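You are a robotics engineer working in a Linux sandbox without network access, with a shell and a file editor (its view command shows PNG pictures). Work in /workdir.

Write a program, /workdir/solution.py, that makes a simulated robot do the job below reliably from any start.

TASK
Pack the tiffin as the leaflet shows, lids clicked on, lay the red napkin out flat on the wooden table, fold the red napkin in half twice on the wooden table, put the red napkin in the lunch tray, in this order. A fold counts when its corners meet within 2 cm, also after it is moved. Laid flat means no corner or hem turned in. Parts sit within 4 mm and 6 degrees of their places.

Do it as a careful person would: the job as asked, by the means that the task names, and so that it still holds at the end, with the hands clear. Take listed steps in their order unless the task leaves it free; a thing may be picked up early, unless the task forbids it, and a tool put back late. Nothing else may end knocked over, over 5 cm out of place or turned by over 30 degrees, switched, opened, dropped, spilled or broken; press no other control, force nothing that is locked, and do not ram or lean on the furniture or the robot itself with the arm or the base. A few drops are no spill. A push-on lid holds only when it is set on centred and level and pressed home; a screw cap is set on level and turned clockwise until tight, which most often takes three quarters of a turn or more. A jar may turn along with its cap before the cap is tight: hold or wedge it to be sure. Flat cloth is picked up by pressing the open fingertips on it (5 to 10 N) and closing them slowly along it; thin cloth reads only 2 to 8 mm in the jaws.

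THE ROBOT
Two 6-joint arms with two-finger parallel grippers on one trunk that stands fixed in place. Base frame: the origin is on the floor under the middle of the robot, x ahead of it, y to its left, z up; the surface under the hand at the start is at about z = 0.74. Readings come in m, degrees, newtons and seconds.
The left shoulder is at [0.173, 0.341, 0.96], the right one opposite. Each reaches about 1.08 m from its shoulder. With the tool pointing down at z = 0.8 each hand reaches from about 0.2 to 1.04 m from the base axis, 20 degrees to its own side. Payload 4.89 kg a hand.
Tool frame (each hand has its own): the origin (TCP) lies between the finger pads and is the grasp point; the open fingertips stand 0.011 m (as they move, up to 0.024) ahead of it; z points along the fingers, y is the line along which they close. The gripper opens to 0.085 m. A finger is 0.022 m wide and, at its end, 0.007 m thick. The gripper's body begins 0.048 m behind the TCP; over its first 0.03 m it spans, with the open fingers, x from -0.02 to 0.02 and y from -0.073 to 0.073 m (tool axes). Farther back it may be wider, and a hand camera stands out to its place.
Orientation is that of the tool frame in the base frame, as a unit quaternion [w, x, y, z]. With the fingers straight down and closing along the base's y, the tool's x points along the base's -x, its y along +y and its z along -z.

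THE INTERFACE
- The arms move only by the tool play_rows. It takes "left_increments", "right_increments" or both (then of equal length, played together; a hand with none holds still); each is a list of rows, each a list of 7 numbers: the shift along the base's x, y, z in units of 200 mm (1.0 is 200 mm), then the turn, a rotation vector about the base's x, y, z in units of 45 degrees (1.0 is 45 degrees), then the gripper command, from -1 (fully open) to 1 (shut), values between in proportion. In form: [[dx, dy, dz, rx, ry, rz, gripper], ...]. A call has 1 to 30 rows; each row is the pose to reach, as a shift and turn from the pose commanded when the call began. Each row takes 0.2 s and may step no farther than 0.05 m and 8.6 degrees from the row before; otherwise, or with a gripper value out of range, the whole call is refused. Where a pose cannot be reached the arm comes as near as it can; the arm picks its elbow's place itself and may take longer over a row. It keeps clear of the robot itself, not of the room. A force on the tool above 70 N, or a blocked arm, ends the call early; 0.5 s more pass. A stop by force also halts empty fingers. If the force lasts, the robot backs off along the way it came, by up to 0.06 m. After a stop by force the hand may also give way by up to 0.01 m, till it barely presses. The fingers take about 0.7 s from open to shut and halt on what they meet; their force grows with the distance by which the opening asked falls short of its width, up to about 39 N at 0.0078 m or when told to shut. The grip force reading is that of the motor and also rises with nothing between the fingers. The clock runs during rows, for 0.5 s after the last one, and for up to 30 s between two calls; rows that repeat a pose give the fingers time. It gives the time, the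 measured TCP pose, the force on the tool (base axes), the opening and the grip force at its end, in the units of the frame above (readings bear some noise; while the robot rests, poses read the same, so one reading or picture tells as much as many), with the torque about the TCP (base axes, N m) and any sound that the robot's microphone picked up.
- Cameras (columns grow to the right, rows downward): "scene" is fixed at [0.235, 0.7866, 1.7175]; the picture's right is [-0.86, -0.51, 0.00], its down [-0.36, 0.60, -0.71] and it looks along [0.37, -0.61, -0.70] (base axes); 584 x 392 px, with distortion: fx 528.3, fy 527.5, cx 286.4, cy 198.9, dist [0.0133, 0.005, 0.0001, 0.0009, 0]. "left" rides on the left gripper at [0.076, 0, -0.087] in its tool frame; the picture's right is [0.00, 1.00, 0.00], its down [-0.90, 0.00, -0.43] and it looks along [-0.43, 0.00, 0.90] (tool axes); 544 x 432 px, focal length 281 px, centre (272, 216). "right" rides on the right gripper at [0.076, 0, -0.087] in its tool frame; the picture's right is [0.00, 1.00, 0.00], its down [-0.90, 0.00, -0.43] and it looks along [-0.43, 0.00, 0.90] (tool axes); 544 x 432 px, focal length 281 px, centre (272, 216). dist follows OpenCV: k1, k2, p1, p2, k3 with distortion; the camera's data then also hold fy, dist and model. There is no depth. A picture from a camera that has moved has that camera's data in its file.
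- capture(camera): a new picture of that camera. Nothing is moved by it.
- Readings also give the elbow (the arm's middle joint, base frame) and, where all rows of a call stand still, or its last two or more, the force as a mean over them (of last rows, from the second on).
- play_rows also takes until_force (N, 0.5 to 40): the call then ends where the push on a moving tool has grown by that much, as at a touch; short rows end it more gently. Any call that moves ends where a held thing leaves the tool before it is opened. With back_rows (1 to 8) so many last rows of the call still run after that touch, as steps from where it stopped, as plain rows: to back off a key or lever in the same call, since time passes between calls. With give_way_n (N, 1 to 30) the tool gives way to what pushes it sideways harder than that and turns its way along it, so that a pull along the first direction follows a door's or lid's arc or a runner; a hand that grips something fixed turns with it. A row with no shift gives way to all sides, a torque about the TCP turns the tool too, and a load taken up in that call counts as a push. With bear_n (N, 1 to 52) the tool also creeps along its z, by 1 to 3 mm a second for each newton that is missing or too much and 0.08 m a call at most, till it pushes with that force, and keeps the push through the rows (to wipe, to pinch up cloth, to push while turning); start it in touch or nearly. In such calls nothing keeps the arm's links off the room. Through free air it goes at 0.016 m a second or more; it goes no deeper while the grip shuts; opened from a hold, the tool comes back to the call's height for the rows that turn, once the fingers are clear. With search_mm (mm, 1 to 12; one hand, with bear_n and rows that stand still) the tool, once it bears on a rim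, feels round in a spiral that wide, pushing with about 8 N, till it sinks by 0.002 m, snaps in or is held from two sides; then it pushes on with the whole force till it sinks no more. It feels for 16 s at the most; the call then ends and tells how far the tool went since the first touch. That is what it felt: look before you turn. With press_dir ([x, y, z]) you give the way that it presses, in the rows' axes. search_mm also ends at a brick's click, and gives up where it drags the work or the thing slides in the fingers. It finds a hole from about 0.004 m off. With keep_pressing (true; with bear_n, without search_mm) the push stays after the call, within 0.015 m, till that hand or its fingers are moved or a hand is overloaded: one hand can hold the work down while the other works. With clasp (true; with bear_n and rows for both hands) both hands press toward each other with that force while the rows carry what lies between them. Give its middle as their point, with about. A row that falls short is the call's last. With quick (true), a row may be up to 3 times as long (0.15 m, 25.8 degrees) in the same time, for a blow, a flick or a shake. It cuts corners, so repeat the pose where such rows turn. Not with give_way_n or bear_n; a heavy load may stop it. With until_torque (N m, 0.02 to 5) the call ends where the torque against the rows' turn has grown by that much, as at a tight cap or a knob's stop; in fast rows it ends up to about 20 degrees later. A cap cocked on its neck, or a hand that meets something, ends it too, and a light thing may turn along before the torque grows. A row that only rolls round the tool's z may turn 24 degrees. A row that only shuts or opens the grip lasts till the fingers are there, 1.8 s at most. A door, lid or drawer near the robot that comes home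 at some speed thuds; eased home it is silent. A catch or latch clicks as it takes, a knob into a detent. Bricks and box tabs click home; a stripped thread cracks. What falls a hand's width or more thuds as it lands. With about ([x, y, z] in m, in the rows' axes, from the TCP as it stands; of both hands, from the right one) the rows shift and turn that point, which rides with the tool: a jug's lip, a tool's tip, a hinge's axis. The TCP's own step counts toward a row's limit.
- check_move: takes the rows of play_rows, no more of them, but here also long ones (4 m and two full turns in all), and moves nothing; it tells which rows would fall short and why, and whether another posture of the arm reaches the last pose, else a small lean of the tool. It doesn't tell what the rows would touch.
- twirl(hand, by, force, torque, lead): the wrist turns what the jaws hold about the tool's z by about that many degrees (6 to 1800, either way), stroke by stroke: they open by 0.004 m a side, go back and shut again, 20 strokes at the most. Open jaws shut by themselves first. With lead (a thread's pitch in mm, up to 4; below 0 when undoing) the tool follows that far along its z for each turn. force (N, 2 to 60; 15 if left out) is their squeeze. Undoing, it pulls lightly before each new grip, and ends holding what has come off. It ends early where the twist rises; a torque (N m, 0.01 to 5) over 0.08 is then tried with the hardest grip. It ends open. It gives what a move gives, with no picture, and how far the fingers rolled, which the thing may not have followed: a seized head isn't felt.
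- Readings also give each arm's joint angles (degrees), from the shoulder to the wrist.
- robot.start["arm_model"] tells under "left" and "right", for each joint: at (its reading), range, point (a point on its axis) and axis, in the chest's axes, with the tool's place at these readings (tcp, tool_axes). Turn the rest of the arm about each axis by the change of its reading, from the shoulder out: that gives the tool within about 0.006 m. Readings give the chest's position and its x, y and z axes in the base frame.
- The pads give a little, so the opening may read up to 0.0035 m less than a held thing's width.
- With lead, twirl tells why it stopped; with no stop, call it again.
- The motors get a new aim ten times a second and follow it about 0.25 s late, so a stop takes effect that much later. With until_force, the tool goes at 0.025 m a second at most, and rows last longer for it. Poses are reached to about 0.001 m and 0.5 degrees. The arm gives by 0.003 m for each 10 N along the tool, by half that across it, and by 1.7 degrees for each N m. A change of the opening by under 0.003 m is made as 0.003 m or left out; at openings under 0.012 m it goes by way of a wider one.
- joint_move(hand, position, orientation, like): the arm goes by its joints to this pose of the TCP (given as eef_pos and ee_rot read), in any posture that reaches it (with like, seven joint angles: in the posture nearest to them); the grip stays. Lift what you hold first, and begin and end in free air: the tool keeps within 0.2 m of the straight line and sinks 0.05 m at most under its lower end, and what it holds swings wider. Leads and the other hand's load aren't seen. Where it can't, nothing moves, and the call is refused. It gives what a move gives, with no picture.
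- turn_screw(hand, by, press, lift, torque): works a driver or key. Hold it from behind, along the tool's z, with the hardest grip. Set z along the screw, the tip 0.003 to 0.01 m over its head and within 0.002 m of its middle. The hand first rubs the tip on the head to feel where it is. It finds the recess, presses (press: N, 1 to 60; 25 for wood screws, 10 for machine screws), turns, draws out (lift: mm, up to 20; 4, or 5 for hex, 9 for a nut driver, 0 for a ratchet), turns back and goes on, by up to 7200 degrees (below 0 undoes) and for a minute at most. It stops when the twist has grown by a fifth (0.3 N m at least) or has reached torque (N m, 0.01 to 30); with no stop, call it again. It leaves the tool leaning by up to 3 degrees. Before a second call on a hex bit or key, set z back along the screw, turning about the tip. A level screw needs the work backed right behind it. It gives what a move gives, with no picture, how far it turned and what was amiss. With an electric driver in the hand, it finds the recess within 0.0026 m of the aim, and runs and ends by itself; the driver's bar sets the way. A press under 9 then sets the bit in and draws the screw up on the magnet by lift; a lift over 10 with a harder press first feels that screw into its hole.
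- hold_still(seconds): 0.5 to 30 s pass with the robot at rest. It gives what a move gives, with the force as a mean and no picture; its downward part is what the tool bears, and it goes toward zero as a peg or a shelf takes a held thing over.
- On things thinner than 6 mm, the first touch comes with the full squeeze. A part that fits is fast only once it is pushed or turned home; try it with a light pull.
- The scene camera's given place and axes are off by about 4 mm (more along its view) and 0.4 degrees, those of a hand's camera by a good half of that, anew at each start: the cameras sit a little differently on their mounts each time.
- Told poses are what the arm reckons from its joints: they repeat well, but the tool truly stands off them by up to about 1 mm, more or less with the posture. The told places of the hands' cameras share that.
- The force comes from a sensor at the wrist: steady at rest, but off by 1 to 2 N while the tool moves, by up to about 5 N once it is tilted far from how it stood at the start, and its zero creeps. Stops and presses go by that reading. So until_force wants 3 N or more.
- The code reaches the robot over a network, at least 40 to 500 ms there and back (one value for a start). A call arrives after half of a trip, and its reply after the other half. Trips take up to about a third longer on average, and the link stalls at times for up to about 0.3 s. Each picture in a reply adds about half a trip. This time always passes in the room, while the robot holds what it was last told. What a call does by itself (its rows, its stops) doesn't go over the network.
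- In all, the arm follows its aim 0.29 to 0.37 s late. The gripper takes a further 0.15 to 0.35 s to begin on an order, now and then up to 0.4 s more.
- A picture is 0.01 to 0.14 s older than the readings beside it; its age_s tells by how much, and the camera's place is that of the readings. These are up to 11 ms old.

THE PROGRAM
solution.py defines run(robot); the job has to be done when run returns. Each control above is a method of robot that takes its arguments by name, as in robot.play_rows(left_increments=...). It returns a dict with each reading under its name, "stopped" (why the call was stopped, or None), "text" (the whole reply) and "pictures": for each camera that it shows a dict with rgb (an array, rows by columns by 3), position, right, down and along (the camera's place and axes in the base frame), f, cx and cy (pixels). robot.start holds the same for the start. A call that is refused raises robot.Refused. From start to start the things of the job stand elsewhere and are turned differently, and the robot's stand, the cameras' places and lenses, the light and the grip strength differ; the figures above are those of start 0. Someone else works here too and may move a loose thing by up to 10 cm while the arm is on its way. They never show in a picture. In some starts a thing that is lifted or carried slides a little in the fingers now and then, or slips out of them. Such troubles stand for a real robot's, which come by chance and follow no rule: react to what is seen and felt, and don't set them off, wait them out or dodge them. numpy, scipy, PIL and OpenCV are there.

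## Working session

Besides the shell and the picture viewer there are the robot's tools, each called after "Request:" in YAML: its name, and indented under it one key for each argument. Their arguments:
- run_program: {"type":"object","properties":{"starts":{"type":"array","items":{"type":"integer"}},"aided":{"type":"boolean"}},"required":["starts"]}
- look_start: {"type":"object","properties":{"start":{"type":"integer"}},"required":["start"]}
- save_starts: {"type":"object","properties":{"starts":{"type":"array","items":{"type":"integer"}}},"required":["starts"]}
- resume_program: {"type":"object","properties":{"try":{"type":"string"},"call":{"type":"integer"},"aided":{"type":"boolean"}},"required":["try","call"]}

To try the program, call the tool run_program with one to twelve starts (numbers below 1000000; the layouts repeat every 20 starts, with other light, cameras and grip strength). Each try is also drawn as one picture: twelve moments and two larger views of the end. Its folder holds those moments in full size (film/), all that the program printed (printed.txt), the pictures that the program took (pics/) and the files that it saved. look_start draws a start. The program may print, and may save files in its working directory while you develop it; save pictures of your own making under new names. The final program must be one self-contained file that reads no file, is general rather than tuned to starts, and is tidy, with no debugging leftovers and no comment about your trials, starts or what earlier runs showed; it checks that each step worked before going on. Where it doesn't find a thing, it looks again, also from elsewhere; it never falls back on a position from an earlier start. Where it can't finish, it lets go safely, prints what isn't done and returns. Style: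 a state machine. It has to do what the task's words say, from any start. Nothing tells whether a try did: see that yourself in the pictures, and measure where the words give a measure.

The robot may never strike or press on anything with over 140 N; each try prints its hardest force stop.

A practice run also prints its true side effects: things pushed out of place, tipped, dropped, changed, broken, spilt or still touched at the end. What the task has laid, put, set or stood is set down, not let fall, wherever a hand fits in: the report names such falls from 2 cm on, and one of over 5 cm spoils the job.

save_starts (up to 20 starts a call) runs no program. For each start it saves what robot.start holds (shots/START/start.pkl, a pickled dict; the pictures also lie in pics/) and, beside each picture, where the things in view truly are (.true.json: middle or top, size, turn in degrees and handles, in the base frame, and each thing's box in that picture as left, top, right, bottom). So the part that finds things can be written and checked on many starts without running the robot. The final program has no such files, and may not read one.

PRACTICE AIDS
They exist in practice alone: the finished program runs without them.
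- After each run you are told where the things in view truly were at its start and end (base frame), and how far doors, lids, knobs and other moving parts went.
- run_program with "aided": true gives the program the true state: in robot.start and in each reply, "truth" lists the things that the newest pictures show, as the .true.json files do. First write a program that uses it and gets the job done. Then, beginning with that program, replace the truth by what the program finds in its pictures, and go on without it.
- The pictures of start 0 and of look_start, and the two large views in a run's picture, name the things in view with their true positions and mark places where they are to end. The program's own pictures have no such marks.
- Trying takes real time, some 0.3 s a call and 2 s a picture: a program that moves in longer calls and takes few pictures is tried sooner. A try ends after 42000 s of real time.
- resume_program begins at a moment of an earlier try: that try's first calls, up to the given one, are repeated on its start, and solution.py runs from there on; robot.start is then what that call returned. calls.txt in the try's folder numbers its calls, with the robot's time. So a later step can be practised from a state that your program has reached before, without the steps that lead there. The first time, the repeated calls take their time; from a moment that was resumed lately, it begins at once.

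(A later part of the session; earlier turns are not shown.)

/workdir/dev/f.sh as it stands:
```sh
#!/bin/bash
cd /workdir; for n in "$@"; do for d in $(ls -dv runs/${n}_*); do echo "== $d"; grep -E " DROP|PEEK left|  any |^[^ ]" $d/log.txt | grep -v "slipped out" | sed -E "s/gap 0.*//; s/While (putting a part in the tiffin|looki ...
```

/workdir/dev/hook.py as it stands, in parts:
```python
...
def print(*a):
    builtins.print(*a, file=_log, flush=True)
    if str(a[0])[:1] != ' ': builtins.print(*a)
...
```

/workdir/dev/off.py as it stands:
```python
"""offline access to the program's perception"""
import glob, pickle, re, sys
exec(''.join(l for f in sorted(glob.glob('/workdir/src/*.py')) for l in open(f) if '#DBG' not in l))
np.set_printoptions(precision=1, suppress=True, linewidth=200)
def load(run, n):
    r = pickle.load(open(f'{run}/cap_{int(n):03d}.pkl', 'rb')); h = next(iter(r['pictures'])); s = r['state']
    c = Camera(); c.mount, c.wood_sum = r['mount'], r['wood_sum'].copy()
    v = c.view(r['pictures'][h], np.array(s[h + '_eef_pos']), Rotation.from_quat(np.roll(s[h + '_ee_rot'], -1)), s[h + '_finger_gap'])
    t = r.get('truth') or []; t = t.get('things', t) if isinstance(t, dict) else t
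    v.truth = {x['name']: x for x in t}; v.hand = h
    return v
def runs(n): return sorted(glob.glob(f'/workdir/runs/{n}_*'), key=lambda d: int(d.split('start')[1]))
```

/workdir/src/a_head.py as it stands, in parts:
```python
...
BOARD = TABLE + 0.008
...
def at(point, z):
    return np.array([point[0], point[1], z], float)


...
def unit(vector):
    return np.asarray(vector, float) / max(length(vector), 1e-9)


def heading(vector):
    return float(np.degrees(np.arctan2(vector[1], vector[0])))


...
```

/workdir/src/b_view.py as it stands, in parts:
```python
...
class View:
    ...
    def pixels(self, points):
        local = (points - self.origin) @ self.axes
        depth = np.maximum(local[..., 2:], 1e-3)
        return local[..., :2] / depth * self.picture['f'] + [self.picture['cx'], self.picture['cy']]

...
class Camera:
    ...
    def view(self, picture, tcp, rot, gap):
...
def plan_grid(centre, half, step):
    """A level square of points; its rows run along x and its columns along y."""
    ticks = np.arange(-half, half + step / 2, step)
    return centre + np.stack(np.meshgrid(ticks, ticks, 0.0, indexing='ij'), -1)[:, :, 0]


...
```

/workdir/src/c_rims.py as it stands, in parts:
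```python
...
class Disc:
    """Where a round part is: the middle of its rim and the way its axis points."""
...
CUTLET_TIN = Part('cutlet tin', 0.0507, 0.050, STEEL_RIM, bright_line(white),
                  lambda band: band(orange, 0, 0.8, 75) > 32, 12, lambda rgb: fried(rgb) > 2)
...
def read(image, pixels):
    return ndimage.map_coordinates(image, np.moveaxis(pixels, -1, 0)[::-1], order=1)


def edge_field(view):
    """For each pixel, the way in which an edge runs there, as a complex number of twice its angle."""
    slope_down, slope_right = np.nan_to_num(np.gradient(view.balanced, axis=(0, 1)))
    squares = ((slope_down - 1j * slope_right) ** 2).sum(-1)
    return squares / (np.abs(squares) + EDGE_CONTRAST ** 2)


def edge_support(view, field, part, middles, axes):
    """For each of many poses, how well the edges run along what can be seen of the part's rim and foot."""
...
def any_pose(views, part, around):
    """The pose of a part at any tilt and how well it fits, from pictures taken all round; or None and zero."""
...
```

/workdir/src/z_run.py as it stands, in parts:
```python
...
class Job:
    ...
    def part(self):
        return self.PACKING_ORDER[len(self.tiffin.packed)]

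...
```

```bash
cd /workdir && dev/f.sh 093; echo; grep -v "^  pic" runs/093_start1/log.txt | cut -c1-200 | sed -n '/PEEK left at/,+14p'
```

```text
== runs/093_start1
 PEEK left at [510.9 232.7 801.4]; DROP cutlet tin d=87 [-60. 92. 52.] 90 call 111;While seeing whether a part has tipped: a hand cannot get to where it should;While standing the bottom tin level: a hand cannot get to where it should;While seeing whether a part has tipped: a hand cannot get to where it should;While standing the bottom tin level: a hand cannot get to where it should;While seeing whether a part has tipped: a hand cannot get to where it should;While standing the bottom tin level: a hand cannot get to where it should;While seeing whether a part has tipped: a hand cannot get to where it should;While standing the bottom tin level: a hand cannot get to where it should;STOPPED LOOK_ROUND;
== runs/093_start3
 PEEK left 0) ; PEEK left at [516. 289.4 889.4]; DROP cutlet tin d=94 [-38. 108. 25.] 0 call 128;While seeing whether a part has tipped: a hand cannot get to where it should;While standing the bottom tin level: a hand cannot get to where it should;While seeing whether a part has tipped: a hand cannot get to where it should;While standing the bottom tin level: a hand cannot get to where it should;While seeing whether a part has tipped: a hand cannot get to where it should;While standing the bottom tin level: a hand cannot get to where it should;While seeing whether a part has tipped: a hand cannot get to where it should;While standing the bottom tin level: a hand cannot get to where it should;STOPPED LOOK_ROUND;
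== runs/093_start4
 DROP cutlet tin d=83 [-29. 76. 61.] 22 call 32; any tilt 22.9 share 0.85 ERR [-1.2 1.2 -1.2] truetilt 22; PEEK left 0) ; any tilt 1.7 share 0.84 ERR [ 0.3 -0.4 -3.9] truetilt 0;REACHED;
== runs/093_start5
 PEEK left 0) ; PEEK left at [657.9 389.4 801.1]; DROP cutlet tin d=51 [-76. 89. 52.] 90 call 127;While seeing whether a part has tipped: a hand cannot get to where it should;While standing the bottom tin level: a hand cannot get to where it should;While seeing whether a part has tipped: a hand cannot get to where it should;While standing the bottom tin level: a hand cannot get to where it should;While seeing whether a part has tipped: a hand cannot get to where it should;While standing the bottom tin level: a hand cannot get to where it should;While seeing whether a part has tipped: a hand cannot get to where it should;While standing the bottom tin level: a hand cannot get to where it should;STOPPED LOOK_ROUND;
== runs/093_start6
: the cutlet tin has slipped; any tilt 2.3 share 0.85 ERR [ 1.4 2.5 -1.9] truetilt 0; DROP tiffin lid d=54 [-66. 46. 52.] 73 call 85; any tilt 72.2 share 0.58 ERR [-0.1 1.3 -2.3] truetilt 73; PEEK left 0) ; any tilt 0.3 share 0.75 ERR [ 0.8 -0.3 1. ] truetilt 0;REACHED;
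== runs/093_start7
 PEEK left 0) ; PEEK left at [557. 286.7 801.5]; DROP cutlet tin d=66 [-66. 89. 52.] 90 call 127;: the cutlet tin is not to be seen;: the cutlet tin is not to be seen;: the cutlet tin is not to be seen;: the cutlet tin is not to be seen;STOPPED LOOK_ROUND;
== runs/093_start8
 DROP cutlet tin d=70 [-9. 79. 61.] 22 call 32; any tilt 23.1 share 0.83 ERR [-0.5 0.4 0.1] truetilt 22; PEEK left 0) ; any tilt 2.0 share 0.88 ERR [-0.6 -0.9 -2. ] truetilt 0;REACHED;
== runs/093_start9
 PEEK left 0) ; PEEK left at [459.7 435.1 801.4]; DROP cutlet tin d=78 [-52. 95. 52.] 90 call 133;While seeing whether a part has tipped: a hand cannot get to where it should;While standing the bottom tin level: a hand cannot get to where it should;While seeing whether a part has tipped: a hand cannot get to where it should;While standing the bottom tin level: a hand cannot get to where it should;While seeing whether a part has tipped: a hand cannot get to where it should;While standing the bottom tin level: a hand cannot get to where it should;While seeing whether a part has tipped: a hand cannot get to where it should;While standing the bottom tin level: a hand cannot get to where it should;STOPPED LOOK_ROUND;
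== runs/093_start10
 DROP tiffin lid d=46 [-7. 77. 69.] 56 call 66; any tilt 56.3 share 0.59 ERR [-2. 1.5 -0.4] truetilt 56; any tilt 51.7 share 0.70 ERR [-1.8 1. -0. ] truetilt 52; PEEK left 0) ; any tilt 1.1 share 0.77 ERR [-1.8 0.3 -0.5] truetilt 0;REACHED;
== runs/093_start11
 PEEK left 0) ; PEEK left at [512.4 331.1 896.6]; DROP cutlet tin d=85 [ -12. -1134. -696.] 90 call 127;: the cutlet tin is not to be seen;: the cutlet tin is not to be seen;: the cutlet tin is not to be seen;: the cutlet tin is not to be seen;STOPPED LOOK_ROUND;
== runs/093_start13
 PEEK left 0) ;SEARCHED tub lid [-1.3 -2. -0.5]; PEEK left at [508.6 332.8 802.7]; DROP cutlet tin d=76 [-76. 93. 52.] 90 call 128; any tilt 22.8 share 0.38 ERR [ -9.4 9.9 -57.3] truetilt 90;: the cutlet tin is not to be seen;: the cutlet tin is not to be seen; any tilt 24.5 share 0.38 ERR [ -3.3 11.7 -62.2] truetilt 90;: the cutlet tin is not to be seen;: the cutlet tin is not to be seen;STOPPED LOOK_ROUND;
== runs/093_start15
 PEEK left 0) ; PEEK left at [514.9 283.9 801.6]; DROP cutlet tin d=93 [-74. 97. 52.] 90 call 128;: the cutlet tin is not to be seen;: the cutlet tin is not to be seen;: the cutlet tin is not to be seen;: the cutlet tin is not to be seen;STOPPED LOOK_ROUND;

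 PEEK left at [510.9 232.7 801.4]
      t=217.5 l p=[0.5574, 0.2544, 0.8023] e=[0.  0.2 0.4] F=[1.1, -2.6, -5.8] g=0.0299/0.0    
      t=220.0 l p=[0.5421, 0.3124, 0.8039] e=[ 0.2  0.1 -0.5] F=[0.5, -2.8, -6.3] g=0.0299/0.1    
      t=222.1 l p=[0.5421, 0.3123, 0.8038] e=[ 0.2 -0.  -0.6] F=[0.7, -3.0, -6.3] g=0.0219/0.0    
      t=224.0 l p=[0.5421, 0.3123, 0.8038] e=[ 0.2 -0.  -0.6] F=[0.7, -2.8, -6.3] g=0.0219/0.0    
      t=225.9 l p=[0.5419, 0.3122, 0.8638] e=[-0.2 -0.1  0. ] F=[0.8, -2.9, -6.4] g=0.0219/0.0    
 DROP cutlet tin d=87 [-60.  92.  52.] 90 call 111
While putting a part in the tiffin: the cutlet tin slipped out of the fingers
      t=229.3 l p=[0.5417, 0.312, 0.914] e=[-0.2 -0.2  0.2] F=[0.8, -2.5, -6.3] g=0.0219/0.1    
 STATE LOOK_ROUND 3 229.3 call 112
      t=232.5 l p=[0.5429, 0.3004, 0.9368] e=[ -7.4  32.7 -53.2] F=[0.4, 0.8, -5.3] g=0.0428/0.0    REACH
      t=235.1 l p=[0.5488, 0.2989, 0.9392] e=[-142.4   82.5  -50.8] F=[-0.1, 1.0, -5.0] g=0.0852/0.0    REACH
      t=236.5 l p=[0.5525, 0.2975, 0.9409] e=[-138.7   81.1  -49.1] F=[-0.1, 1.1, -4.8] g=0.0852/0.1    REACH
      t=237.8 l p=[0.554, 0.2969, 0.9414] e=[-137.2   80.5  -48.6] F=[0.2, 1.1, -4.3] g=0.0852/0.0    REACH
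While seeing whether a part has tipped: a hand cannot get to where it should
```

```bash
cd /workdir && cat dev/pk.py dev/corp.py; sed -n 1,60p dev/t2.py; grep -n "pic\|STATE" runs/093_start7/log.txt | sed -n '/LOOK_ROUND/,+8p' | head -20; python3 - <<'E'
import pickle,glob
for s in (1,3,5,9):
    f=sorted(glob.glob(f'runs/093_start{s}/cap_*.pkl'))[-1]
    print(s,f,pickle.load(open(f,'rb'))['state']['left_joint angles'])
d=pickle.load(open(sorted(glob.glob('shots/*/start.pkl'))[0],'rb'))
print(d['arm_model']['left'])
E
```

```text
"""montage of saved captures: pk.py out cols scale files..."""
import sys, pickle, cv2, numpy as np
def sheet(ims, cols, out='/workdir/v/a.png'):
    H=max(i.shape[0] for i in ims); W=max(i.shape[1] for i in ims)
    ims=[cv2.copyMakeBorder(i,0,H-i.shape[0],0,W-i.shape[1],0) for i in ims]
    while len(ims)%cols: ims.append(np.zeros_like(ims[0]))
    cv2.imwrite(out,np.vstack([np.hstack(ims[i:i+cols]) for i in range(0,len(ims),cols)]))
def label(im, t):
    im=np.ascontiguousarray(im); cv2.putText(im,str(t),(3,14),0,0.5,(0,255,0),1); return im
if __name__=='__main__':
    ims=[]
    for f in sys.argv[3:]:
        p=next(iter(pickle.load(open(f,'rb'))['pictures'].values()))
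        im=np.array(p['rgb'])[::-1,::-1,::-1].copy(); s=float(sys.argv[2])
        ims.append(label(cv2.resize(im,None,fx=s,fy=s,interpolation=cv2.INTER_AREA if s<1 else cv2.INTER_CUBIC),f.split('start')[1][:-4]))
    sheet(ims,int(sys.argv[1]))
from off import *
from pk import sheet, label
def corpus(*ns):
    for n in ns:
        for d in runs(n):
            m = re.search(r' CORPUS (.*) (\d+)', open(d + '/log.txt').read())
            if m: yield d, m[1], [load(d, int(m[2]) + i) for i in range(6)]
if __name__ == '__main__':
    ims = []
    for d, name, views in corpus(*sys.argv[1:]):
        c = np.array(next(v.truth[name]['centre'] for v in views if name in v.truth))
        for v in views:
            p = v.pixels(c).astype(int); im = cv2.getRectSubPix(np.uint8(v.picture['rgb'])[..., ::-1].copy(), (150, 130), (float(p[0]), float(p[1])))
            ims.append(label(im, d.split('start')[1]))
    sheet(ims, 12)
from corp import *
H={RING:.0085,CUTLET_TIN:.025,LID:-.009}
for d,_,views in corpus(*sys.argv[1:]):
  for p in H:
    name=p.name
    t=next(v.truth[name] for v in views if name in v.truth); c=np.array(t['centre']); tin=np.array(next(v.truth['bottom tiffin tin']['centre'] for v in views if 'bottom tiffin tin' in v.truth))
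    disc,share=any_pose(views,p,tin)
    if not disc: print(name,d[-8:],t['tilt'],'none'); continue
    print(name,d[-8:],t['tilt'],round(disc.tilt,1),'share',round(share,2),'err',(disc.centre-H[p]*disc.axis-c)*1000)
181: STATE LOOK_ROUND 3 216.0 call 128
183:  pic 41 left
185:  pic 42 left
187:  pic 43 left
189:  pic 44 left
191:  pic 45 left
193:  pic 46 left
194: STATE STAND_TIN 3 236.9 call 140
196:  pic 47 left
225: STATE LOOK_ROUND 3 342.2 call 167
227:  pic 60 left
229:  pic 61 left
231:  pic 62 left
233:  pic 63 left
235:  pic 64 left
237:  pic 65 left
238: STATE STAND_TIN 3 360.9 call 179
240:  pic 66 left
269: STATE LOOK_ROUND 3 466.4 call 206
271:  pic 79 left
1 runs/093_start1/cap_039.pkl [-26.8, -17.0, 0.0, 134.8, 156.5, 35.6, 175.0]
3 runs/093_start3/cap_042.pkl [-24.3, -13.8, 0.0, 145.7, 190.7, 53.7, 175.1]
5 runs/093_start5/cap_044.pkl [-16.1, 28.0, 0.0, 70.8, 103.4, 62.9, 175.3]
9 runs/093_start9/cap_046.pkl [-60.2, -42.8, 0.0, 151.3, 148.2, 39.3, 175.2]
{'at': [-54.86, -17.31, 0.0, 120.09, 102.79, 90.03, -54.85], 'range': [[-170.0, 170.0], [-95.0, 112.0], [0.0, 0.0], [2.0, 164.0], [-66.0, 273.0], [-170.0, 170.0], [-175.0, 175.0]], 'point': [[0.06, 0.42, 0.0], [0.1729, 0.3406, 0.0], [0.1729, 0.3406, 0.0], [-0.007, 0.3126, 0.4058], [0.213, 0.6252, 0.319], [0.3168, 0.5521, 0.319], [0.3744, 0.6339, 0.219]], 'axis': [[0.0, 0.0, -1.0], [-0.8178, 0.5756, 0.0], [0.0, 0.0, 0.0], [-0.8178, 0.5756, 0.0], [0.8178, -0.5756, 0.0], [0.5756, 0.8178, 0.0001], [0.0004, -0.0003, 1.0]], 'slides': [False, False, False, False, False, False, False], 'tcp': [0.3743, 0.634, 0.077], 'tool_axes': [[-1.0, -0.0002, 0.0004], [-0.0002, 1.0, 0.0003], [-0.0004, 0.0003, -1.0]]}
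```

```bash
cd /workdir && cat src/g_cloth.py src/h_napkin.py
```

```text
# ---------------------------------------------------------------- handling cloth

CLEAR = 0.91    # the TCP's height for moves across the table
AJAR = 0.014    # an opening at which the fingers press on cloth without catching it
OUTWARD = {LEFT: 1, RIGHT: -1}


def tips_at(point, yaw, gap, lean=0.0, roll=0.0, height=0.0):
    """The pose with the fingertips round a point, at a height over the table.

    The wrist leans to the camera's side, and rolls toward the finger on the tool's +y side.
    """
    rot = turn(toward(yaw), -roll) * turn(toward(yaw - 90), lean) * down(yaw)
    lowest = TABLE + 0.001 + 0.011 * np.sin(np.radians(abs(lean)))
    return Pose(at(point, lowest + height) - rot.apply([0, 0, tip_length(gap)]), rot, gap)


def side_by_side(points, tilt, height=0.0, gap=0.0, lean=12.0):
    """The poses of both hands on a hem that runs from right to left.

    The wrists tilt away from the robot or, below zero, toward it, and one of them leans to the left.
    Hands that are close together turn their cameras outside; otherwise the left one keeps it away from the tiffin.
    """
    yaw = heading(points[LEFT] - points[RIGHT])
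    if length(points[LEFT] - points[RIGHT]) < 0.7 * SIDE:
        return {LEFT: tips_at(points[LEFT], yaw - 180, gap, lean, tilt, height),
                RIGHT: tips_at(points[RIGHT], yaw, gap, -3, -tilt, height + 0.001)}
    return {LEFT: tips_at(points[LEFT], yaw, gap, -min(lean, 0), -tilt, height),
            RIGHT: tips_at(points[RIGHT], yaw, gap, -max(lean, 0), -tilt, height)}


def shifted(poses, shift):
    return {hand: pose.shifted(shift) for hand, pose in poses.items()}


def moved(points, shift):
    return {hand: point + shift for hand, point in points.items()}


class ClothHands:
    """Presses, drags, pinches and releases cloth with one hand or both."""

    def __init__(self, rig):
        self.rig = rig
        self.doubted = None     # where the napkin lay when it last seemed to have moved

    def hover(self, poses, sheet):
        """Goes to just above the poses and makes sure that the napkin still lies as it was seen."""
        self.rig.travel(shifted(poses, 0.03 * UP), CLEAR)
        if self.doubted is not None and length(sheet.centre - self.doubted) < 0.004:
            return
        if not any(still_there(sheet, self.rig.look(hand), pose.pos) for hand, pose in poses.items()):
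            self.doubted = sheet.centre
            raise Trouble('the napkin is no longer where it was')

    def bear_on(self, poses, force):
        """Lowers the fingertips until they are felt to bear on the cloth."""
        rig = self.rig
        rig.move(shifted(poses, 0.006 * UP), step=0.01)
        idle = {hand: rig.force(hand)[2] for hand in poses}
        for _ in range(4):
            heights = {hand: rig.pos(hand)[2] for hand in poses}
            rig.press(poses, force, rows=6)
            if all(rig.force(hand)[2] > 0.65 * force + 0.35 * idle[hand] or rig.pos(hand)[2] > heights[hand] - 0.0003 for hand in poses):
                return
        raise Trouble('the fingertips find nothing to bear on')

    def rub(self, goals, force, **pace):
        """Moves the hands or their fingers while they keep bearing on the cloth."""
        for _ in range(4):
            if not self.rig.play(goals, bear_n=force, press_dir=[0, 0, -1], **pace):
                return
        raise Trouble('the fingertips cannot move along the table')

    def slide(self, shifts, force, angle=0.0):
        """Slides and turns the cloth under the fingertips."""
        aims = self.rig.aims
        self.rub({hand: Pose(aims[hand].pos + at(shift, 0), turn(UP, angle) * aims[hand].rot, aims[hand].gap)
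                  for hand, shift in shifts.items()}, force, step=0.008, rows=1 + int(abs(angle) / 4))

    def gather(self, inward, force, gap, rows):
        """Opens or closes the fingers along the cloth. Each hand follows on its inward way, so that one finger stays put."""
        aims = self.rig.aims
        self.rub({hand: aims[hand].shifted(way * (aims[hand].gap - max(gap, 0.005)) / 2).opened(gap)
                  for hand, way in inward.items()}, force, rows=rows, hold=2)

    def pinch(self, inward, force):
        """Gathers a pleat between the fingers."""
        self.gather(inward, force, AJAR, 11)
        self.gather(inward, force, 0.0, 1)
        self.shut(inward)

    def shut(self, hands):
        """Waits until the fingers have shut on the cloth."""
        for _ in range(4):
            gaps = {hand: self.rig.gap(hand) for hand in hands}
            self.rig.grip(hands, 0.0, rows=3)
            if all(self.rig.gap(hand) > gap - 0.0005 for hand, gap in gaps.items()):
                return

    def unpinch(self, inward, force, gap):
        """Opens the fingers along the cloth, which draws the pinched pleat flat."""
        self.gather(inward, force, AJAR, 1)
        self.gather(inward, force, gap, 7)
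        self.withdraw(inward)

    def holds(self, hand):
        return self.rig.aims[hand].gap == 0 and 0.0008 < self.rig.gap(hand) < AJAR

    def carry(self, poses, step=0.015):
        """Moves the hands that hold the cloth, and makes sure that they still do."""
        self.rig.move(poses, step, within=0.012)
        if not all(map(self.holds, poses)):
            raise Trouble('the napkin is not in the fingers')

    def withdraw(self, hands, away=0.06 * UP):
        self.rig.move({hand: self.rig.aims[hand].shifted(away) for hand in hands}, step=0.015, within=0.03)

    def release(self, hands, gap, away=0.06 * UP):
        self.rig.grip(hands, gap)
        self.withdraw(hands, away)


# ---------------------------------------------------------------- laying out, folding and moving the napkin

# By the napkin's number of folds:
SIZES = [(SIDE, SIDE), (SIDE, SIDE / 2), (SIDE / 2, SIDE / 2)]
OVERHANGS = [0.018, 0.018, 0.021]           # so much of it stands out over the table's edge without drooping
LANDINGS = [(0.0145, 0.0), (0.022, 0.0025)]  # the fingers lay a hem down so far short of the far side, and to the left

TRAY_LOOKOUTS = [(0.58, -0.38), (0.72, -0.42), (0.45, -0.55), (0.45, -0.2), (0.7, -0.15), (0.62, -0.7)]
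NAPKIN_LOOKOUTS = [(0.0, 0.0), (0.0, -0.2), (0.0, 0.2), (0.12, 0.0), (-0.15, 0.0)]


class Napkin:
    """Works on the napkin in the free lane between the tray and the tiffin's board."""

    def __init__(self, rig, tiffin):
        self.rig, self.tiffin, self.hands = rig, tiffin, ClothHands(rig)
        self.tray = None    # its corners
        self.edge = None    # x of the table's near edge
        self.lane = None    # y of the lane's middle
        self.sheet = None   # the napkin as it was last seen
        self.folds = 0
        self.facing = 0.0   # the heading of the side opposite the second fold
        self.drawn = None   # x of the far side, once the near side is drawn over the table's edge

    # -- looking

    def spot(self, ahead, left=0.0):
        """A point of the table, from where the lane's middle meets the near edge."""
        return np.array([self.edge + ahead, self.lane + left, CLOTH_TOP])

    def lookout(self, hand, point, lean=0.0):
        """A pose high over a point, or as near to it as the arm reaches."""
        reach = point[:2] - ARM_BASES[hand]
        wrist = at(ARM_BASES[hand] + unit(reach) * min(length(reach), 0.79), 1.25)
        rot = turn(LEFTWARD, -lean) * down()
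        return Pose(wrist + rot.apply(WRIST * UP), rot, OPEN)

    def look_over(self, hand, point, lean=0.0):
        self.rig.travel({hand: self.lookout(hand, np.asarray(point), lean)}, CLEAR, within=0.1)
        return self.rig.look(hand)

    def locate_tray(self):
        last = [] if self.tray is None else [self.tray.mean(0)]
        for point in last + TRAY_LOOKOUTS:
            for _ in range(3):
                corners = find_tray(self.look_over(RIGHT, point))
                if corners is None or depth_inside(corners, corners.mean(0)) < 0.03:
                    break
                seen_from, point = point, corners.mean(0)
                if length(point[:2] - seen_from[:2]) < 0.025 and depth_inside(corners, point) > 0.1:
                    self.tray = corners
                    return
        raise Trouble('the lunch tray is not to be seen')

    def survey(self):
        """Finds the tray, the lane and the table's edge."""
        self.locate_tray()
        self.lane = (self.tray[:, 1].max() + self.tiffin.board[:, 1].min()) / 2 - 0.012
        for back in (0.08, 0.16, 0.0):
            view = self.look_over(LEFT, [self.tray[:, 0].mean() - back, self.lane], -10)
            edge = find_wood(view, np.array([0.5, self.lane, TABLE]), AHEAD, 0.4, 0.16)
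            if edge is not None:
                self.edge = edge[0]
                print('  tray', self.tray * 1000, 'lane', self.lane, 'edge', self.edge)  #DBG
                return
        raise Trouble('the edge of the table is not to be seen')

    def look(self):
        """Sees how the napkin lies, with the right hand out of the way."""
        for shift in NAPKIN_LOOKOUTS:
            point = self.spot(0.19 + shift[0], shift[1])
            self.rig.travel({LEFT: self.lookout(LEFT, point, -10), RIGHT: self.lookout(RIGHT, self.spot(0.1, -0.4 + shift[1]))},
                            CLEAR, within=0.1)
            self.sheet = find_sheet([self.rig.look(LEFT), self.look_over(LEFT, point, 10)], point, self.edge)
            if self.sheet and np.abs(self.sheet.outline - point).max() < 0.29:
                seen(self)  #DBG
                return self.sheet
        raise Trouble('the napkin is not to be seen')

    # -- laying it out

    def far_corners(self):
        return {hand: self.sheet.tip(0.6 * AHEAD + side * LEFTWARD) for hand, side in OUTWARD.items()}

    def spread(self):
        """Drags the two far corners apart."""
        corners = self.far_corners()
        poses = {hand: tips_at(corners[hand] - 0.002 * AHEAD - 0.021 * side * LEFTWARD, 0, 0.0, 15, 14 * side)
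                 for hand, side in OUTWARD.items()}
        self.hands.hover(poses, self.sheet)
        self.hands.bear_on(poses, 6)
        self.hands.slide({hand: self.spot(0.38, 0.17 * side) - corners[hand] for hand, side in OUTWARD.items()}, 6)
        self.hands.release(poses, AJAR)

    def shake_out(self):
        """Lets the napkin hang by its far corners in front of the table, and draws it back on over the edge."""
        def holding(ahead, height, lean=12):
            return {hand: tips_at(self.spot(ahead, 0.131 * side), 0, 0.0, lean, height=height) for hand, side in OUTWARD.items()}

        poses, inward = {}, {}
        for hand, corner in self.far_corners().items():
            yaw = np.clip(self.sheet.pointing(corner) - 45 * OUTWARD[hand], -30, 30)
            inward[hand] = toward(yaw - 90 * OUTWARD[hand])
            poses[hand] = tips_at(corner + 0.025 * inward[hand] - 0.01 * toward(yaw), yaw, 0.034, 12)
        self.hands.hover(poses, self.sheet)
        self.hands.bear_on(poses, 6)
        peek(self, 'press', poses)  #DBG
        self.hands.pinch(inward, 6)
        peek(self, 'pinch', poses)  #DBG
        self.hands.carry(holding(0.34, 0.04))
        for way in ((0.1, 0.38), (-0.04, 0.38, 5), (-0.04, 0.08, 5), (0.22, 0.08), (0.35, 0.03)):
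            self.hands.carry(holding(*way), 0.023)
        self.hands.bear_on(holding(0.365, 0.0), 5)
        peek(self, 'down', poses)  #DBG
        self.hands.unpinch({hand: -side * LEFTWARD for hand, side in OUTWARD.items()}, 5, 0.042)
        peek(self, 'released', poses)  #DBG

    def square_up(self):
        """Draws the ends of the shorter diagonal apart."""
        far_left, far_right, near_right, near_left = self.sheet.corners
        ends = min({LEFT: far_left, RIGHT: near_right}, {LEFT: near_left, RIGHT: far_right}, key=lambda ends: length(ends[LEFT] - ends[RIGHT]))
        way = unit(ends[LEFT] - ends[RIGHT])
        poses = {hand: tips_at(ends[hand] - 0.035 * side * way + 0.01 * AHEAD, 0, AJAR, 10) for hand, side in OUTWARD.items()}
        self.hands.hover(poses, self.sheet)
        self.hands.bear_on(poses, 5)
        self.hands.slide({hand: side * way * (0.006 + 0.3 * abs(self.sheet.skew)) for hand, side in OUTWARD.items()}, 5)
        peek(self, 'pulled', [])  #DBG
        self.hands.release(poses, AJAR)

    # -- folding it

    def holds_on(self, end):
        """A point for each hand on the napkin's far or near side, a little in from the corners."""
        left, right = self.sheet.corners[[0, 1] if end is AHEAD else [3, 2]]
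        inward = unit(right - left)
        return {LEFT: left + 0.02 * inward, RIGHT: left + max(length(right - left) - 0.02, 0.148) * inward}

    def pull(self, end, goals):
        """Drags the napkin by its far or near side."""
        holds = self.holds_on(end)
        poses = side_by_side(moved(holds, -0.045 * end), -12 * (end is AHEAD), gap=AJAR, lean=10)
        self.hands.hover(poses, self.sheet)
        self.hands.bear_on(poses, 5)
        self.hands.slide({hand: goals[hand] - holds[hand] for hand in holds}, 5)
        self.hands.withdraw(poses, 0.03 * UP)

    def draw_to_edge(self):
        """Draws the napkin's near side over the table's edge, or first into the lane and clear of the edge."""
        near, far = self.holds_on(BACK), self.holds_on(AHEAD)
        astray = max(abs((holds[LEFT] + holds[RIGHT])[1] / 2 - self.lane) for holds in (near, far))
        if astray > 0.035 or min(point[0] for point in near.values()) < self.edge + 0.004:
            half = length(far[LEFT] - far[RIGHT]) / 2
            self.pull(AHEAD, {hand: self.spot(0.04 + SIZES[self.folds][0], side * half) for hand, side in OUTWARD.items()})
        else:
            hem = self.edge - OVERHANGS[self.folds]
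            self.pull(BACK, {hand: at([hem, point[1]], CLOTH_TOP) for hand, point in near.items()})
            self.drawn = hem + np.mean([far[hand][0] - near[hand][0] for hand in near])

    def overhangs(self):
        """Whether the napkin has just been drawn over the edge, and is seen to have gone as far as it should."""
        drawn, self.drawn = self.drawn, None
        if drawn: print(' PEEK drawn', round((self.sheet.corners[:2, 0].mean() - drawn) * 1000, 1))  #DBG
        return drawn is not None and abs(self.sheet.corners[:2, 0].mean() - drawn) < 0.007

    def take_overhang(self, leans):
        """Slips a finger of each hand under the overhanging hems, and takes all the layers by their faces."""
        points = {hand: at([self.edge, point[1]], CLOTH_TOP) for hand, point in self.holds_on(BACK).items()}

        def lower_tips_at(ahead, height, upper_height, tilt, lean):
            gap = min((upper_height - height) / np.sin(np.radians(-tilt)), OPEN)
            to_middle = turn(LEFTWARD, tilt).apply(gap / 2 * AHEAD)
            return side_by_side(moved(points, ahead * AHEAD + to_middle), tilt, height + to_middle[2], gap, lean)

        self.hands.hover(side_by_side(moved(points, 0.01 * AHEAD), -15, 0.02, 0.05, leans[0]), self.sheet)
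        way = [(-0.024, 0.012, 0.05), (-0.021, -0.024, 0.014), (-0.005, -0.026, 0.012), (-0.007, -0.012, 0.016),
               (-0.002, 0.006, 0.02), (0.001, 0.008, 0.008)]
        tilt, lean = self.rig.first_in_reach(itertools.product(range(-39, -20, 3), leans),
                                             lambda choice: lower_tips_at(*way[1], choice[0] - 2, choice[1]))
        for stop in way:
            self.rig.move(lower_tips_at(*stop, tilt, lean), 0.012 if stop in way[:2] else 0.004)
            if stop == way[2]: peek(self, 'under', points)  #DBG
        self.hands.shut(points)
        peek(self, 'shut', points)  #DBG
        return points, tilt, lean

    def drop_hem(self, points, outward, tilt, height, lean):
        """Opens the fingers and draws them out from under the hem."""
        for way, rise in ((0.008, 0.003), (0.032, 0.004), (0.034, 0.05)):
            self.rig.move(side_by_side(moved(points, way * outward), tilt, height + rise, 0.03, lean), 0.005, within=0.03)
            if way == 0.032: peek(self, 'off', points)  #DBG

    def fold(self):
        """Carries the napkin's near side over to its far side."""
        far = self.holds_on(AHEAD)
        starts, _, lean = self.take_overhang([12] if self.folds else [0, 10, -10, 20, -20, 30, -30])
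        across = unit(far[RIGHT] - far[LEFT])
        along = np.cross(UP, across)
        short, left = LANDINGS[self.folds]
        end = far[LEFT] - short * along - left * across
        ends = {LEFT: end, RIGHT: end + length(starts[LEFT] - starts[RIGHT]) * across}

        def between(share, tilt, height):
            points = {hand: starts[hand] + share * (ends[hand] - starts[hand]) for hand in starts}
            return side_by_side(points, tilt, height, lean=lean)

        for way in ((0.08, -27, 0.05), (0.3, -15, 0.12), (0.53, -5, 0.145)):
            self.hands.carry(between(*way))
        tilt = self.rig.first_in_reach(range(15, -25, -5), lambda tilt: between(1.1, tilt, 0.06))
        self.hands.carry(between(0.85, tilt, 0.08))
        self.hands.carry(between(1.0, tilt, 0.014), 0.01)
        peek(self, 'land', starts)  #DBG
        self.folds, self.facing = self.folds + 1, heading(along)
        self.drop_hem(ends, along, tilt, 0.014, lean)

    def turn_due(self):
        """The turn that would make an end of the halved napkin, or the hems of the quartered one, face the robot."""
        far_left, far_right, _, near_left = self.sheet.corners
        long_way = heading(max(far_left - near_left, far_left - far_right, key=length))
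        if self.folds == 1:
            return (45 - long_way) % 180 - 45
        self.facing += (long_way - self.facing + 45) % 90 - 45
        return -180 - self.facing

    def turn_half(self):
        """Slides the halved napkin round, with a hand on each end. The wrists lean so that the arms pass each other."""
        angle, centre, strokes = self.turn_due(), self.sheet.centre, 6
        spoke = turn(UP, -angle).apply([-0.135, -0.03, 0])
        poses = {hand: tips_at(centre + side * spoke, 90 - angle, AJAR, -10 * side) for hand, side in OUTWARD.items()}
        self.hands.hover(poses, self.sheet)
        self.hands.bear_on(poses, 5)
        for _ in range(strokes):
            chord = turn(UP, angle / strokes).apply(spoke) - spoke
            self.hands.slide({hand: side * chord + (self.spot(0.2) - centre) / strokes for hand, side in OUTWARD.items()},
                             5, angle / strokes)
            spoke += chord
        self.hands.withdraw(poses)

    def turn_quarter(self):
        """Slides the quartered napkin round under one hand."""
        angle = self.turn_due()
        poses = {RIGHT: tips_at(self.sheet.centre, -angle / 2, 0.08)}
        self.rig.travel({LEFT: self.lookout(LEFT, self.spot(0.1, 0.35))}, CLEAR, within=0.1)
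        self.hands.hover(poses, self.sheet)
        self.hands.bear_on(poses, 6)
        self.hands.slide({RIGHT: self.spot(0.135) - self.sheet.centre}, 6)
        for _ in range(2):
            self.hands.slide({RIGHT: 0 * UP}, 6, angle / 2)
            self.facing += angle / 2
        self.hands.withdraw(poses)

    # -- putting it in the tray

    def put_in_tray(self):
        """Lifts the folded napkin by its hems, stands its fold in the tray and lays it down from there."""
        lean = np.interp(length(self.tray.mean(0)[:2] - ARM_BASES[LEFT]), [1.0, 1.08], [12, 30])
        starts, tilt, _ = self.take_overhang([lean])
        along = toward((heading(self.tray[1] - self.tray[0]) + 45) % 90 - 45)
        across = np.cross(UP, along) * length(starts[LEFT] - starts[RIGHT]) / 2

        def in_tray(ahead):
            return {hand: self.tray.mean(0) + ahead * along + side * across for hand, side in OUTWARD.items()}

        def holding(ahead, tilt, height):
            return side_by_side(in_tray(ahead), tilt, height, lean=lean)

        for ahead, height in ((0.03, 0.07), (0.13, 0.195)):
            self.hands.carry(side_by_side(moved(starts, ahead * AHEAD), tilt, height, lean=lean))
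            if ahead == 0.03: peek(self, 'lift3', starts)  #DBG
        for _ in range(3):
            choices = itertools.product((0.08, 0.06, 0.04, 0.02), (-25, -35, -45, -55))
            ahead, tilt = self.rig.first_in_reach(choices, lambda choice: holding(*choice, 0.195))
            self.hands.carry(holding(ahead, tilt, 0.195))
            shift = tray_shift([self.rig.look(hand) for hand in starts], self.tray)
            print(' PEEK trayshift', shift * 1000)  #DBG
            if length(shift) < 0.012:
                break
            self.tray = self.tray + shift
        self.hands.carry(holding(ahead, tilt, 0.155))
        last_tilt = self.rig.first_in_reach(range(-35, 5, 5), lambda tilt: holding(-0.1, tilt, 0.07))
        self.hands.carry(holding(ahead - 0.085, (tilt + last_tilt) / 2, 0.1))
        self.hands.carry(holding(-0.057, last_tilt, 0.018), 0.01)
        self.drop_hem(in_tray(-0.057), -along, last_tilt, 0.018, lean)
        self.hands.withdraw(starts, 0.1 * UP + 0.04 * AHEAD)

    def lies_in_tray(self):
        """Whether the napkin is seen to lie folded inside the tray."""
        self.rig.travel({LEFT: self.lookout(LEFT, self.spot(0.1, 0.2))}, CLEAR, within=0.1)
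        view = self.look_over(RIGHT, self.tray.mean(0))
        self.sheet = find_sheet([view], at(self.tray.mean(0), CLOTH_TOP + 0.006), self.edge)
        if self.sheet: seen(self)  #DBG
        return bool(self.sheet and self.sheet.measures(SIDE / 2, SIDE / 2, 0.03)
                    and min(depth_inside(self.tray, corner) for corner in self.sheet.corners) > 0)

    def let_go(self):
        """Lowers onto the table whatever the hands still hold of the napkin, and draws them clear."""
        rig = self.rig
        holders = [hand for hand in OUTWARD if self.hands.holds(hand)]
        if holders:
            nearest = min(rig.pos(hand)[0] for hand in holders)
            if nearest < self.edge + 0.03:
                rig.play({hand: rig.here(hand).shifted((self.edge + 0.05 - nearest) * AHEAD + 0.02 * UP) for hand in OUTWARD}, 0.015)
            rig.play({hand: rig.here(hand).at_height(TABLE + 0.05) for hand in holders}, 0.015)
        rig.grip(OUTWARD, 0.03, rows=3)
        rig.play({hand: rig.here(hand).upright().at_height(max(rig.pos(hand)[2], CLEAR)) for hand in OUTWARD}, 0.015)
```

```bash
cd /workdir/dev && python3 pk.py 6 0.42 ../runs/093_start7/cap_04[1-6].pkl ../runs/093_start13/cap_04[1-6].pkl ../runs/093_start15/cap_04[1-6].pkl
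```

```text
(no output)
```

View /workdir/v/a.png

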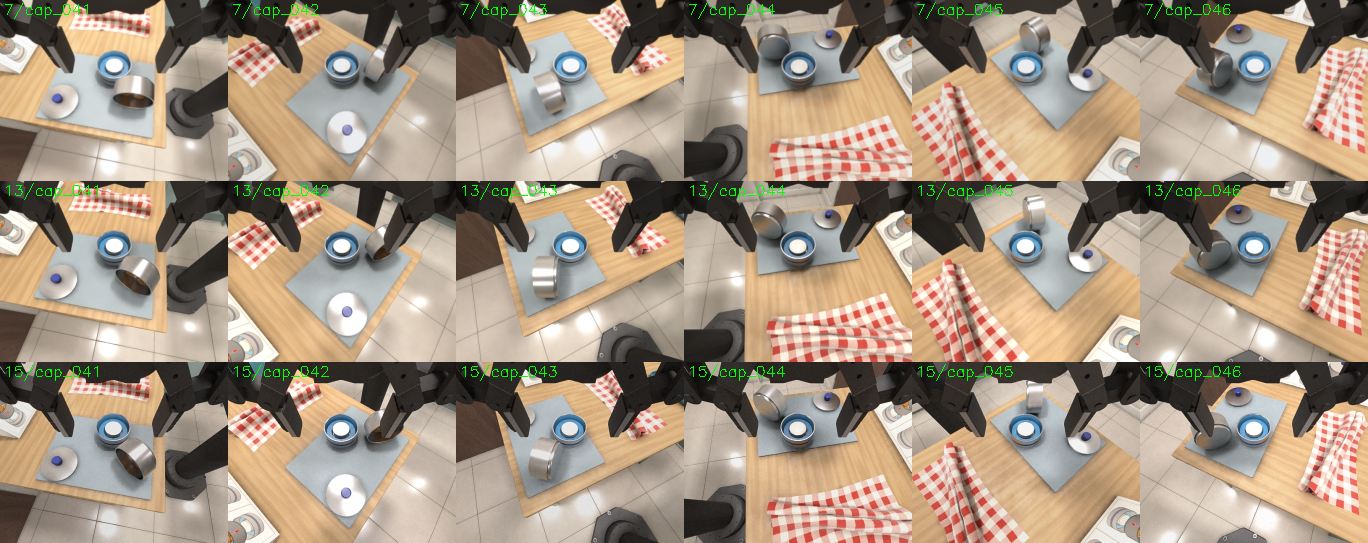

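```bash
cd /workdir/dev && cat off.py; grep -n "def fried" -A6 ../src/b_view.py; grep -l CORPUS ../runs/*/log.txt | cut -d/ -f3 | tr '\n' ' '
cat > t10.py <<'E'
from corp import *
import time
cases=[('093_start7',41),('093_start7',60),('093_start13',41),('093_start15',41),('091_start239',1)]
for d,n in cases:
    views=[load('/workdir/runs/'+d,n+i) for i in range(6)]
    p=CUTLET_TIN
    t=next(v.truth[p.name] for v in views if p.name in v.truth); c=np.array(t['centre']); tin=np.array(next(v.truth['bottom tiffin tin']['centre'] for v in views if 'bottom tiffin tin' in v.truth))
    tints = [ndimage.gaussian_filter(np.float32(p.tint(view.balanced)), 8) for view in views]
    t0=time.time(); disc,share=any_pose(views,p,tin)
    print(d,n,[round(float(t.max()),2) for t in tints], disc and (round(disc.tilt),round(share,2),(disc.centre-.025*disc.axis-c)*1000, round(heading(disc.axis))), round(time.time()-t0,1))
E
python3 t10.py
```

```text
"""offline access to the program's perception"""
import glob, pickle, re, sys
exec(''.join(l for f in sorted(glob.glob('/workdir/src/*.py')) for l in open(f) if '#DBG' not in l))
np.set_printoptions(precision=1, suppress=True, linewidth=200)
def load(run, n):
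    r = pickle.load(open(f'{run}/cap_{int(n):03d}.pkl', 'rb')); h = next(iter(r['pictures'])); s = r['state']
    c = Camera(); c.mount, c.wood_sum = r['mount'], r['wood_sum'].copy()
    v = c.view(r['pictures'][h], np.array(s[h + '_eef_pos']), Rotation.from_quat(np.roll(s[h + '_ee_rot'], -1)), s[h + '_finger_gap'])
    t = r.get('truth') or []; t = t.get('things', t) if isinstance(t, dict) else t
    v.truth = {x['name']: x for x in t}; v.hand = h
    return v
def runs(n): return sorted(glob.glob(f'/workdir/runs/{n}_*'), key=lambda d: int(d.split('start')[1]))
110:def fried(rgb):
111-    """Above zero for the cutlets' brown, below for wood and for reds."""
112-    return np.minimum(orange(rgb) - 0.22 * rgb[..., 0], 0.68 * rgb[..., 1] - rgb[..., 2])
113-
114-
115-def largest_patch(mask):
116-    labels, count = ndimage.label(mask)
089_start0 089_start1 089_start12 089_start13 089_start2 089_start3 089_start5 089_start6 089_start7 089_start8 089_start9 093_start7 41 [0.49, 0.08, 0.0, 0.41, 0.0, 0.0] None 0.1
093_start7 60 [0.47, 0.09, 0.0, 0.35, 0.02, 0.0] None 0.1
093_start13 41 [0.32, 0.49, 0.0, 0.32, 0.0, 0.0] (22, np.float64(0.38), array([ -9.1,   9.7, -55.9]), -113) 2.2
093_start15 41 [0.39, 0.62, 0.0, 0.07, 0.36, 0.0] None 0.1
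091_start239 1 [0.69, 0.09, 0.0, 0.43, 0.0, 0.0] (91, np.float64(0.67), array([-0.8,  1. ,  1.4]), 108) 2.1
```

```bash
cd /workdir/dev && cat > t11.py <<'E'
from corp import *
import time
def any_pose2(views, part, around, N=40000, S=0.02):
    tints = [ndimage.gaussian_filter(np.float32(part.tint(view.balanced)), 8) for view in views]
    points = np.array([plan_grid(at(around, BOARD + z), 0.25, 0.008) for z in np.arange(0.01, 0.12, 0.008)]).reshape(-1, 3)
    votes = np.array([read(tint, view.pixels(points)) for view, tint in zip(views, tints)])
    weights = votes.sum(0) ** 4 + 1e-9
    random = np.random.default_rng(SEED)
    middles, axes = random.normal(random.choice(points, N, p=weights / weights.sum()), S), random.normal(size=(N, 3))
    for blur, kept in ((6, 500), (4, 200), (3, 100), (2, 50), (1.5, 20), (1, 1)):
        axes /= np.linalg.norm(axes, axis=-1, keepdims=True)
        support = sum(edge_support(view, ndimage.gaussian_filter(edge_field(view), blur), part, middles, axes) for view in views)
        if EXCL: support = support * (np.abs(axes[:, 2]) < 0.97)
        best = np.argsort(-support)[:kept].repeat(4000 // kept)
        middle, axis = middles[best[0]], axes[best[0]]
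        middles, axes = random.normal(middles[best], 0.0007 * blur), random.normal(axes[best], 0.02 * blur)
    near = np.linalg.norm(points - middle, axis=-1) < part.radius * 0.8
    axis *= np.sign(axis @ (votes[:, near].mean(1) @ [unit(view.origin - middle) for view in views]))
    return Disc(middle + part.height / 2 * axis, axis), support.max() / len(views)
cases=[('093_start7',41),('093_start7',60),('093_start13',41),('093_start15',41),('091_start239',1)]
for d,n in cases:
    views=[load('/workdir/runs/'+d,n+i) for i in range(6)]
    p=CUTLET_TIN
    t=next(v.truth[p.name] for v in views if p.name in v.truth); c=np.array(t['centre']); tin=np.array(next(v.truth['bottom tiffin tin']['centre'] for v in views if 'bottom tiffin tin' in v.truth))
    for EXCL in (0,1):
      for SEED in (0,1):
        t0=time.time(); disc,share=any_pose2(views,p,tin)
        print(d,n,EXCL, disc and (round(disc.tilt),round(share,2),(disc.centre-.025*disc.axis-c)*1000, round(heading(disc.axis))), round(time.time()-t0,1))
E
python3 t11.py
```

```text
093_start7 41 0 (86, np.float64(0.65), array([ 0.8,  2.4, -3.2]), 90) 2.9
093_start7 41 0 (20, np.float64(0.86), array([ 69.1, -82.4, -38.4]), -127) 2.8
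093_start7 41 1 (87, np.float64(0.65), array([ 1.2,  2.5, -3.2]), 91) 2.8
093_start7 41 1 (20, np.float64(0.86), array([ 69.1, -82.4, -38.4]), -127) 2.8
093_start7 60 0 (90, np.float64(0.64), array([ 67.5, -95.4, -40.9]), -180) 2.8
093_start7 60 0 (86, np.float64(0.64), array([ 1.3,  2.8, -2. ]), 91) 2.7
093_start7 60 1 (86, np.float64(0.64), array([ 1.3,  2.6, -1.5]), 91) 2.6
093_start7 60 1 (87, np.float64(0.64), array([ 0.7,  2.4, -2. ]), 91) 2.7
093_start13 41 0 (89, np.float64(0.59), array([-0.3,  1.6, -0.1]), 65) 2.8
093_start13 41 0 (90, np.float64(0.59), array([-1. ,  1.3,  0.8]), 65) 3.0
093_start13 41 1 (29, np.float64(0.39), array([ -4.1,  11.4, -60.3]), 18) 2.9
093_start13 41 1 (89, np.float64(0.59), array([-0.6,  1.7,  0.2]), 66) 2.9
093_start15 41 0 (91, np.float64(0.53), array([0.9, 1.7, 0.9]), 48) 3.0
093_start15 41 0 (90, np.float64(0.61), array([ 79.8, -85.1, -39.2]), -180) 2.9
093_start15 41 1 (90, np.float64(0.59), array([ 64.8, -86.2, -28.9]), 0) 2.8
093_start15 41 1 (90, np.float64(0.53), array([0.3, 0.6, 0. ]), 50) 2.7
091_start239 1 0 (16, np.float64(0.88), array([-96. , -35.6, -41.8]), -129) 2.8
091_start239 1 0 (12, np.float64(0.81), array([-95. , -45.8, -31.8]), 152) 2.8
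091_start239 1 1 (17, np.float64(0.87), array([-95.6, -33.6, -40.6]), -102) 2.8
091_start239 1 1 (19, np.float64(0.81), array([-94.2, -45. , -40.5]), 165) 3.0
```

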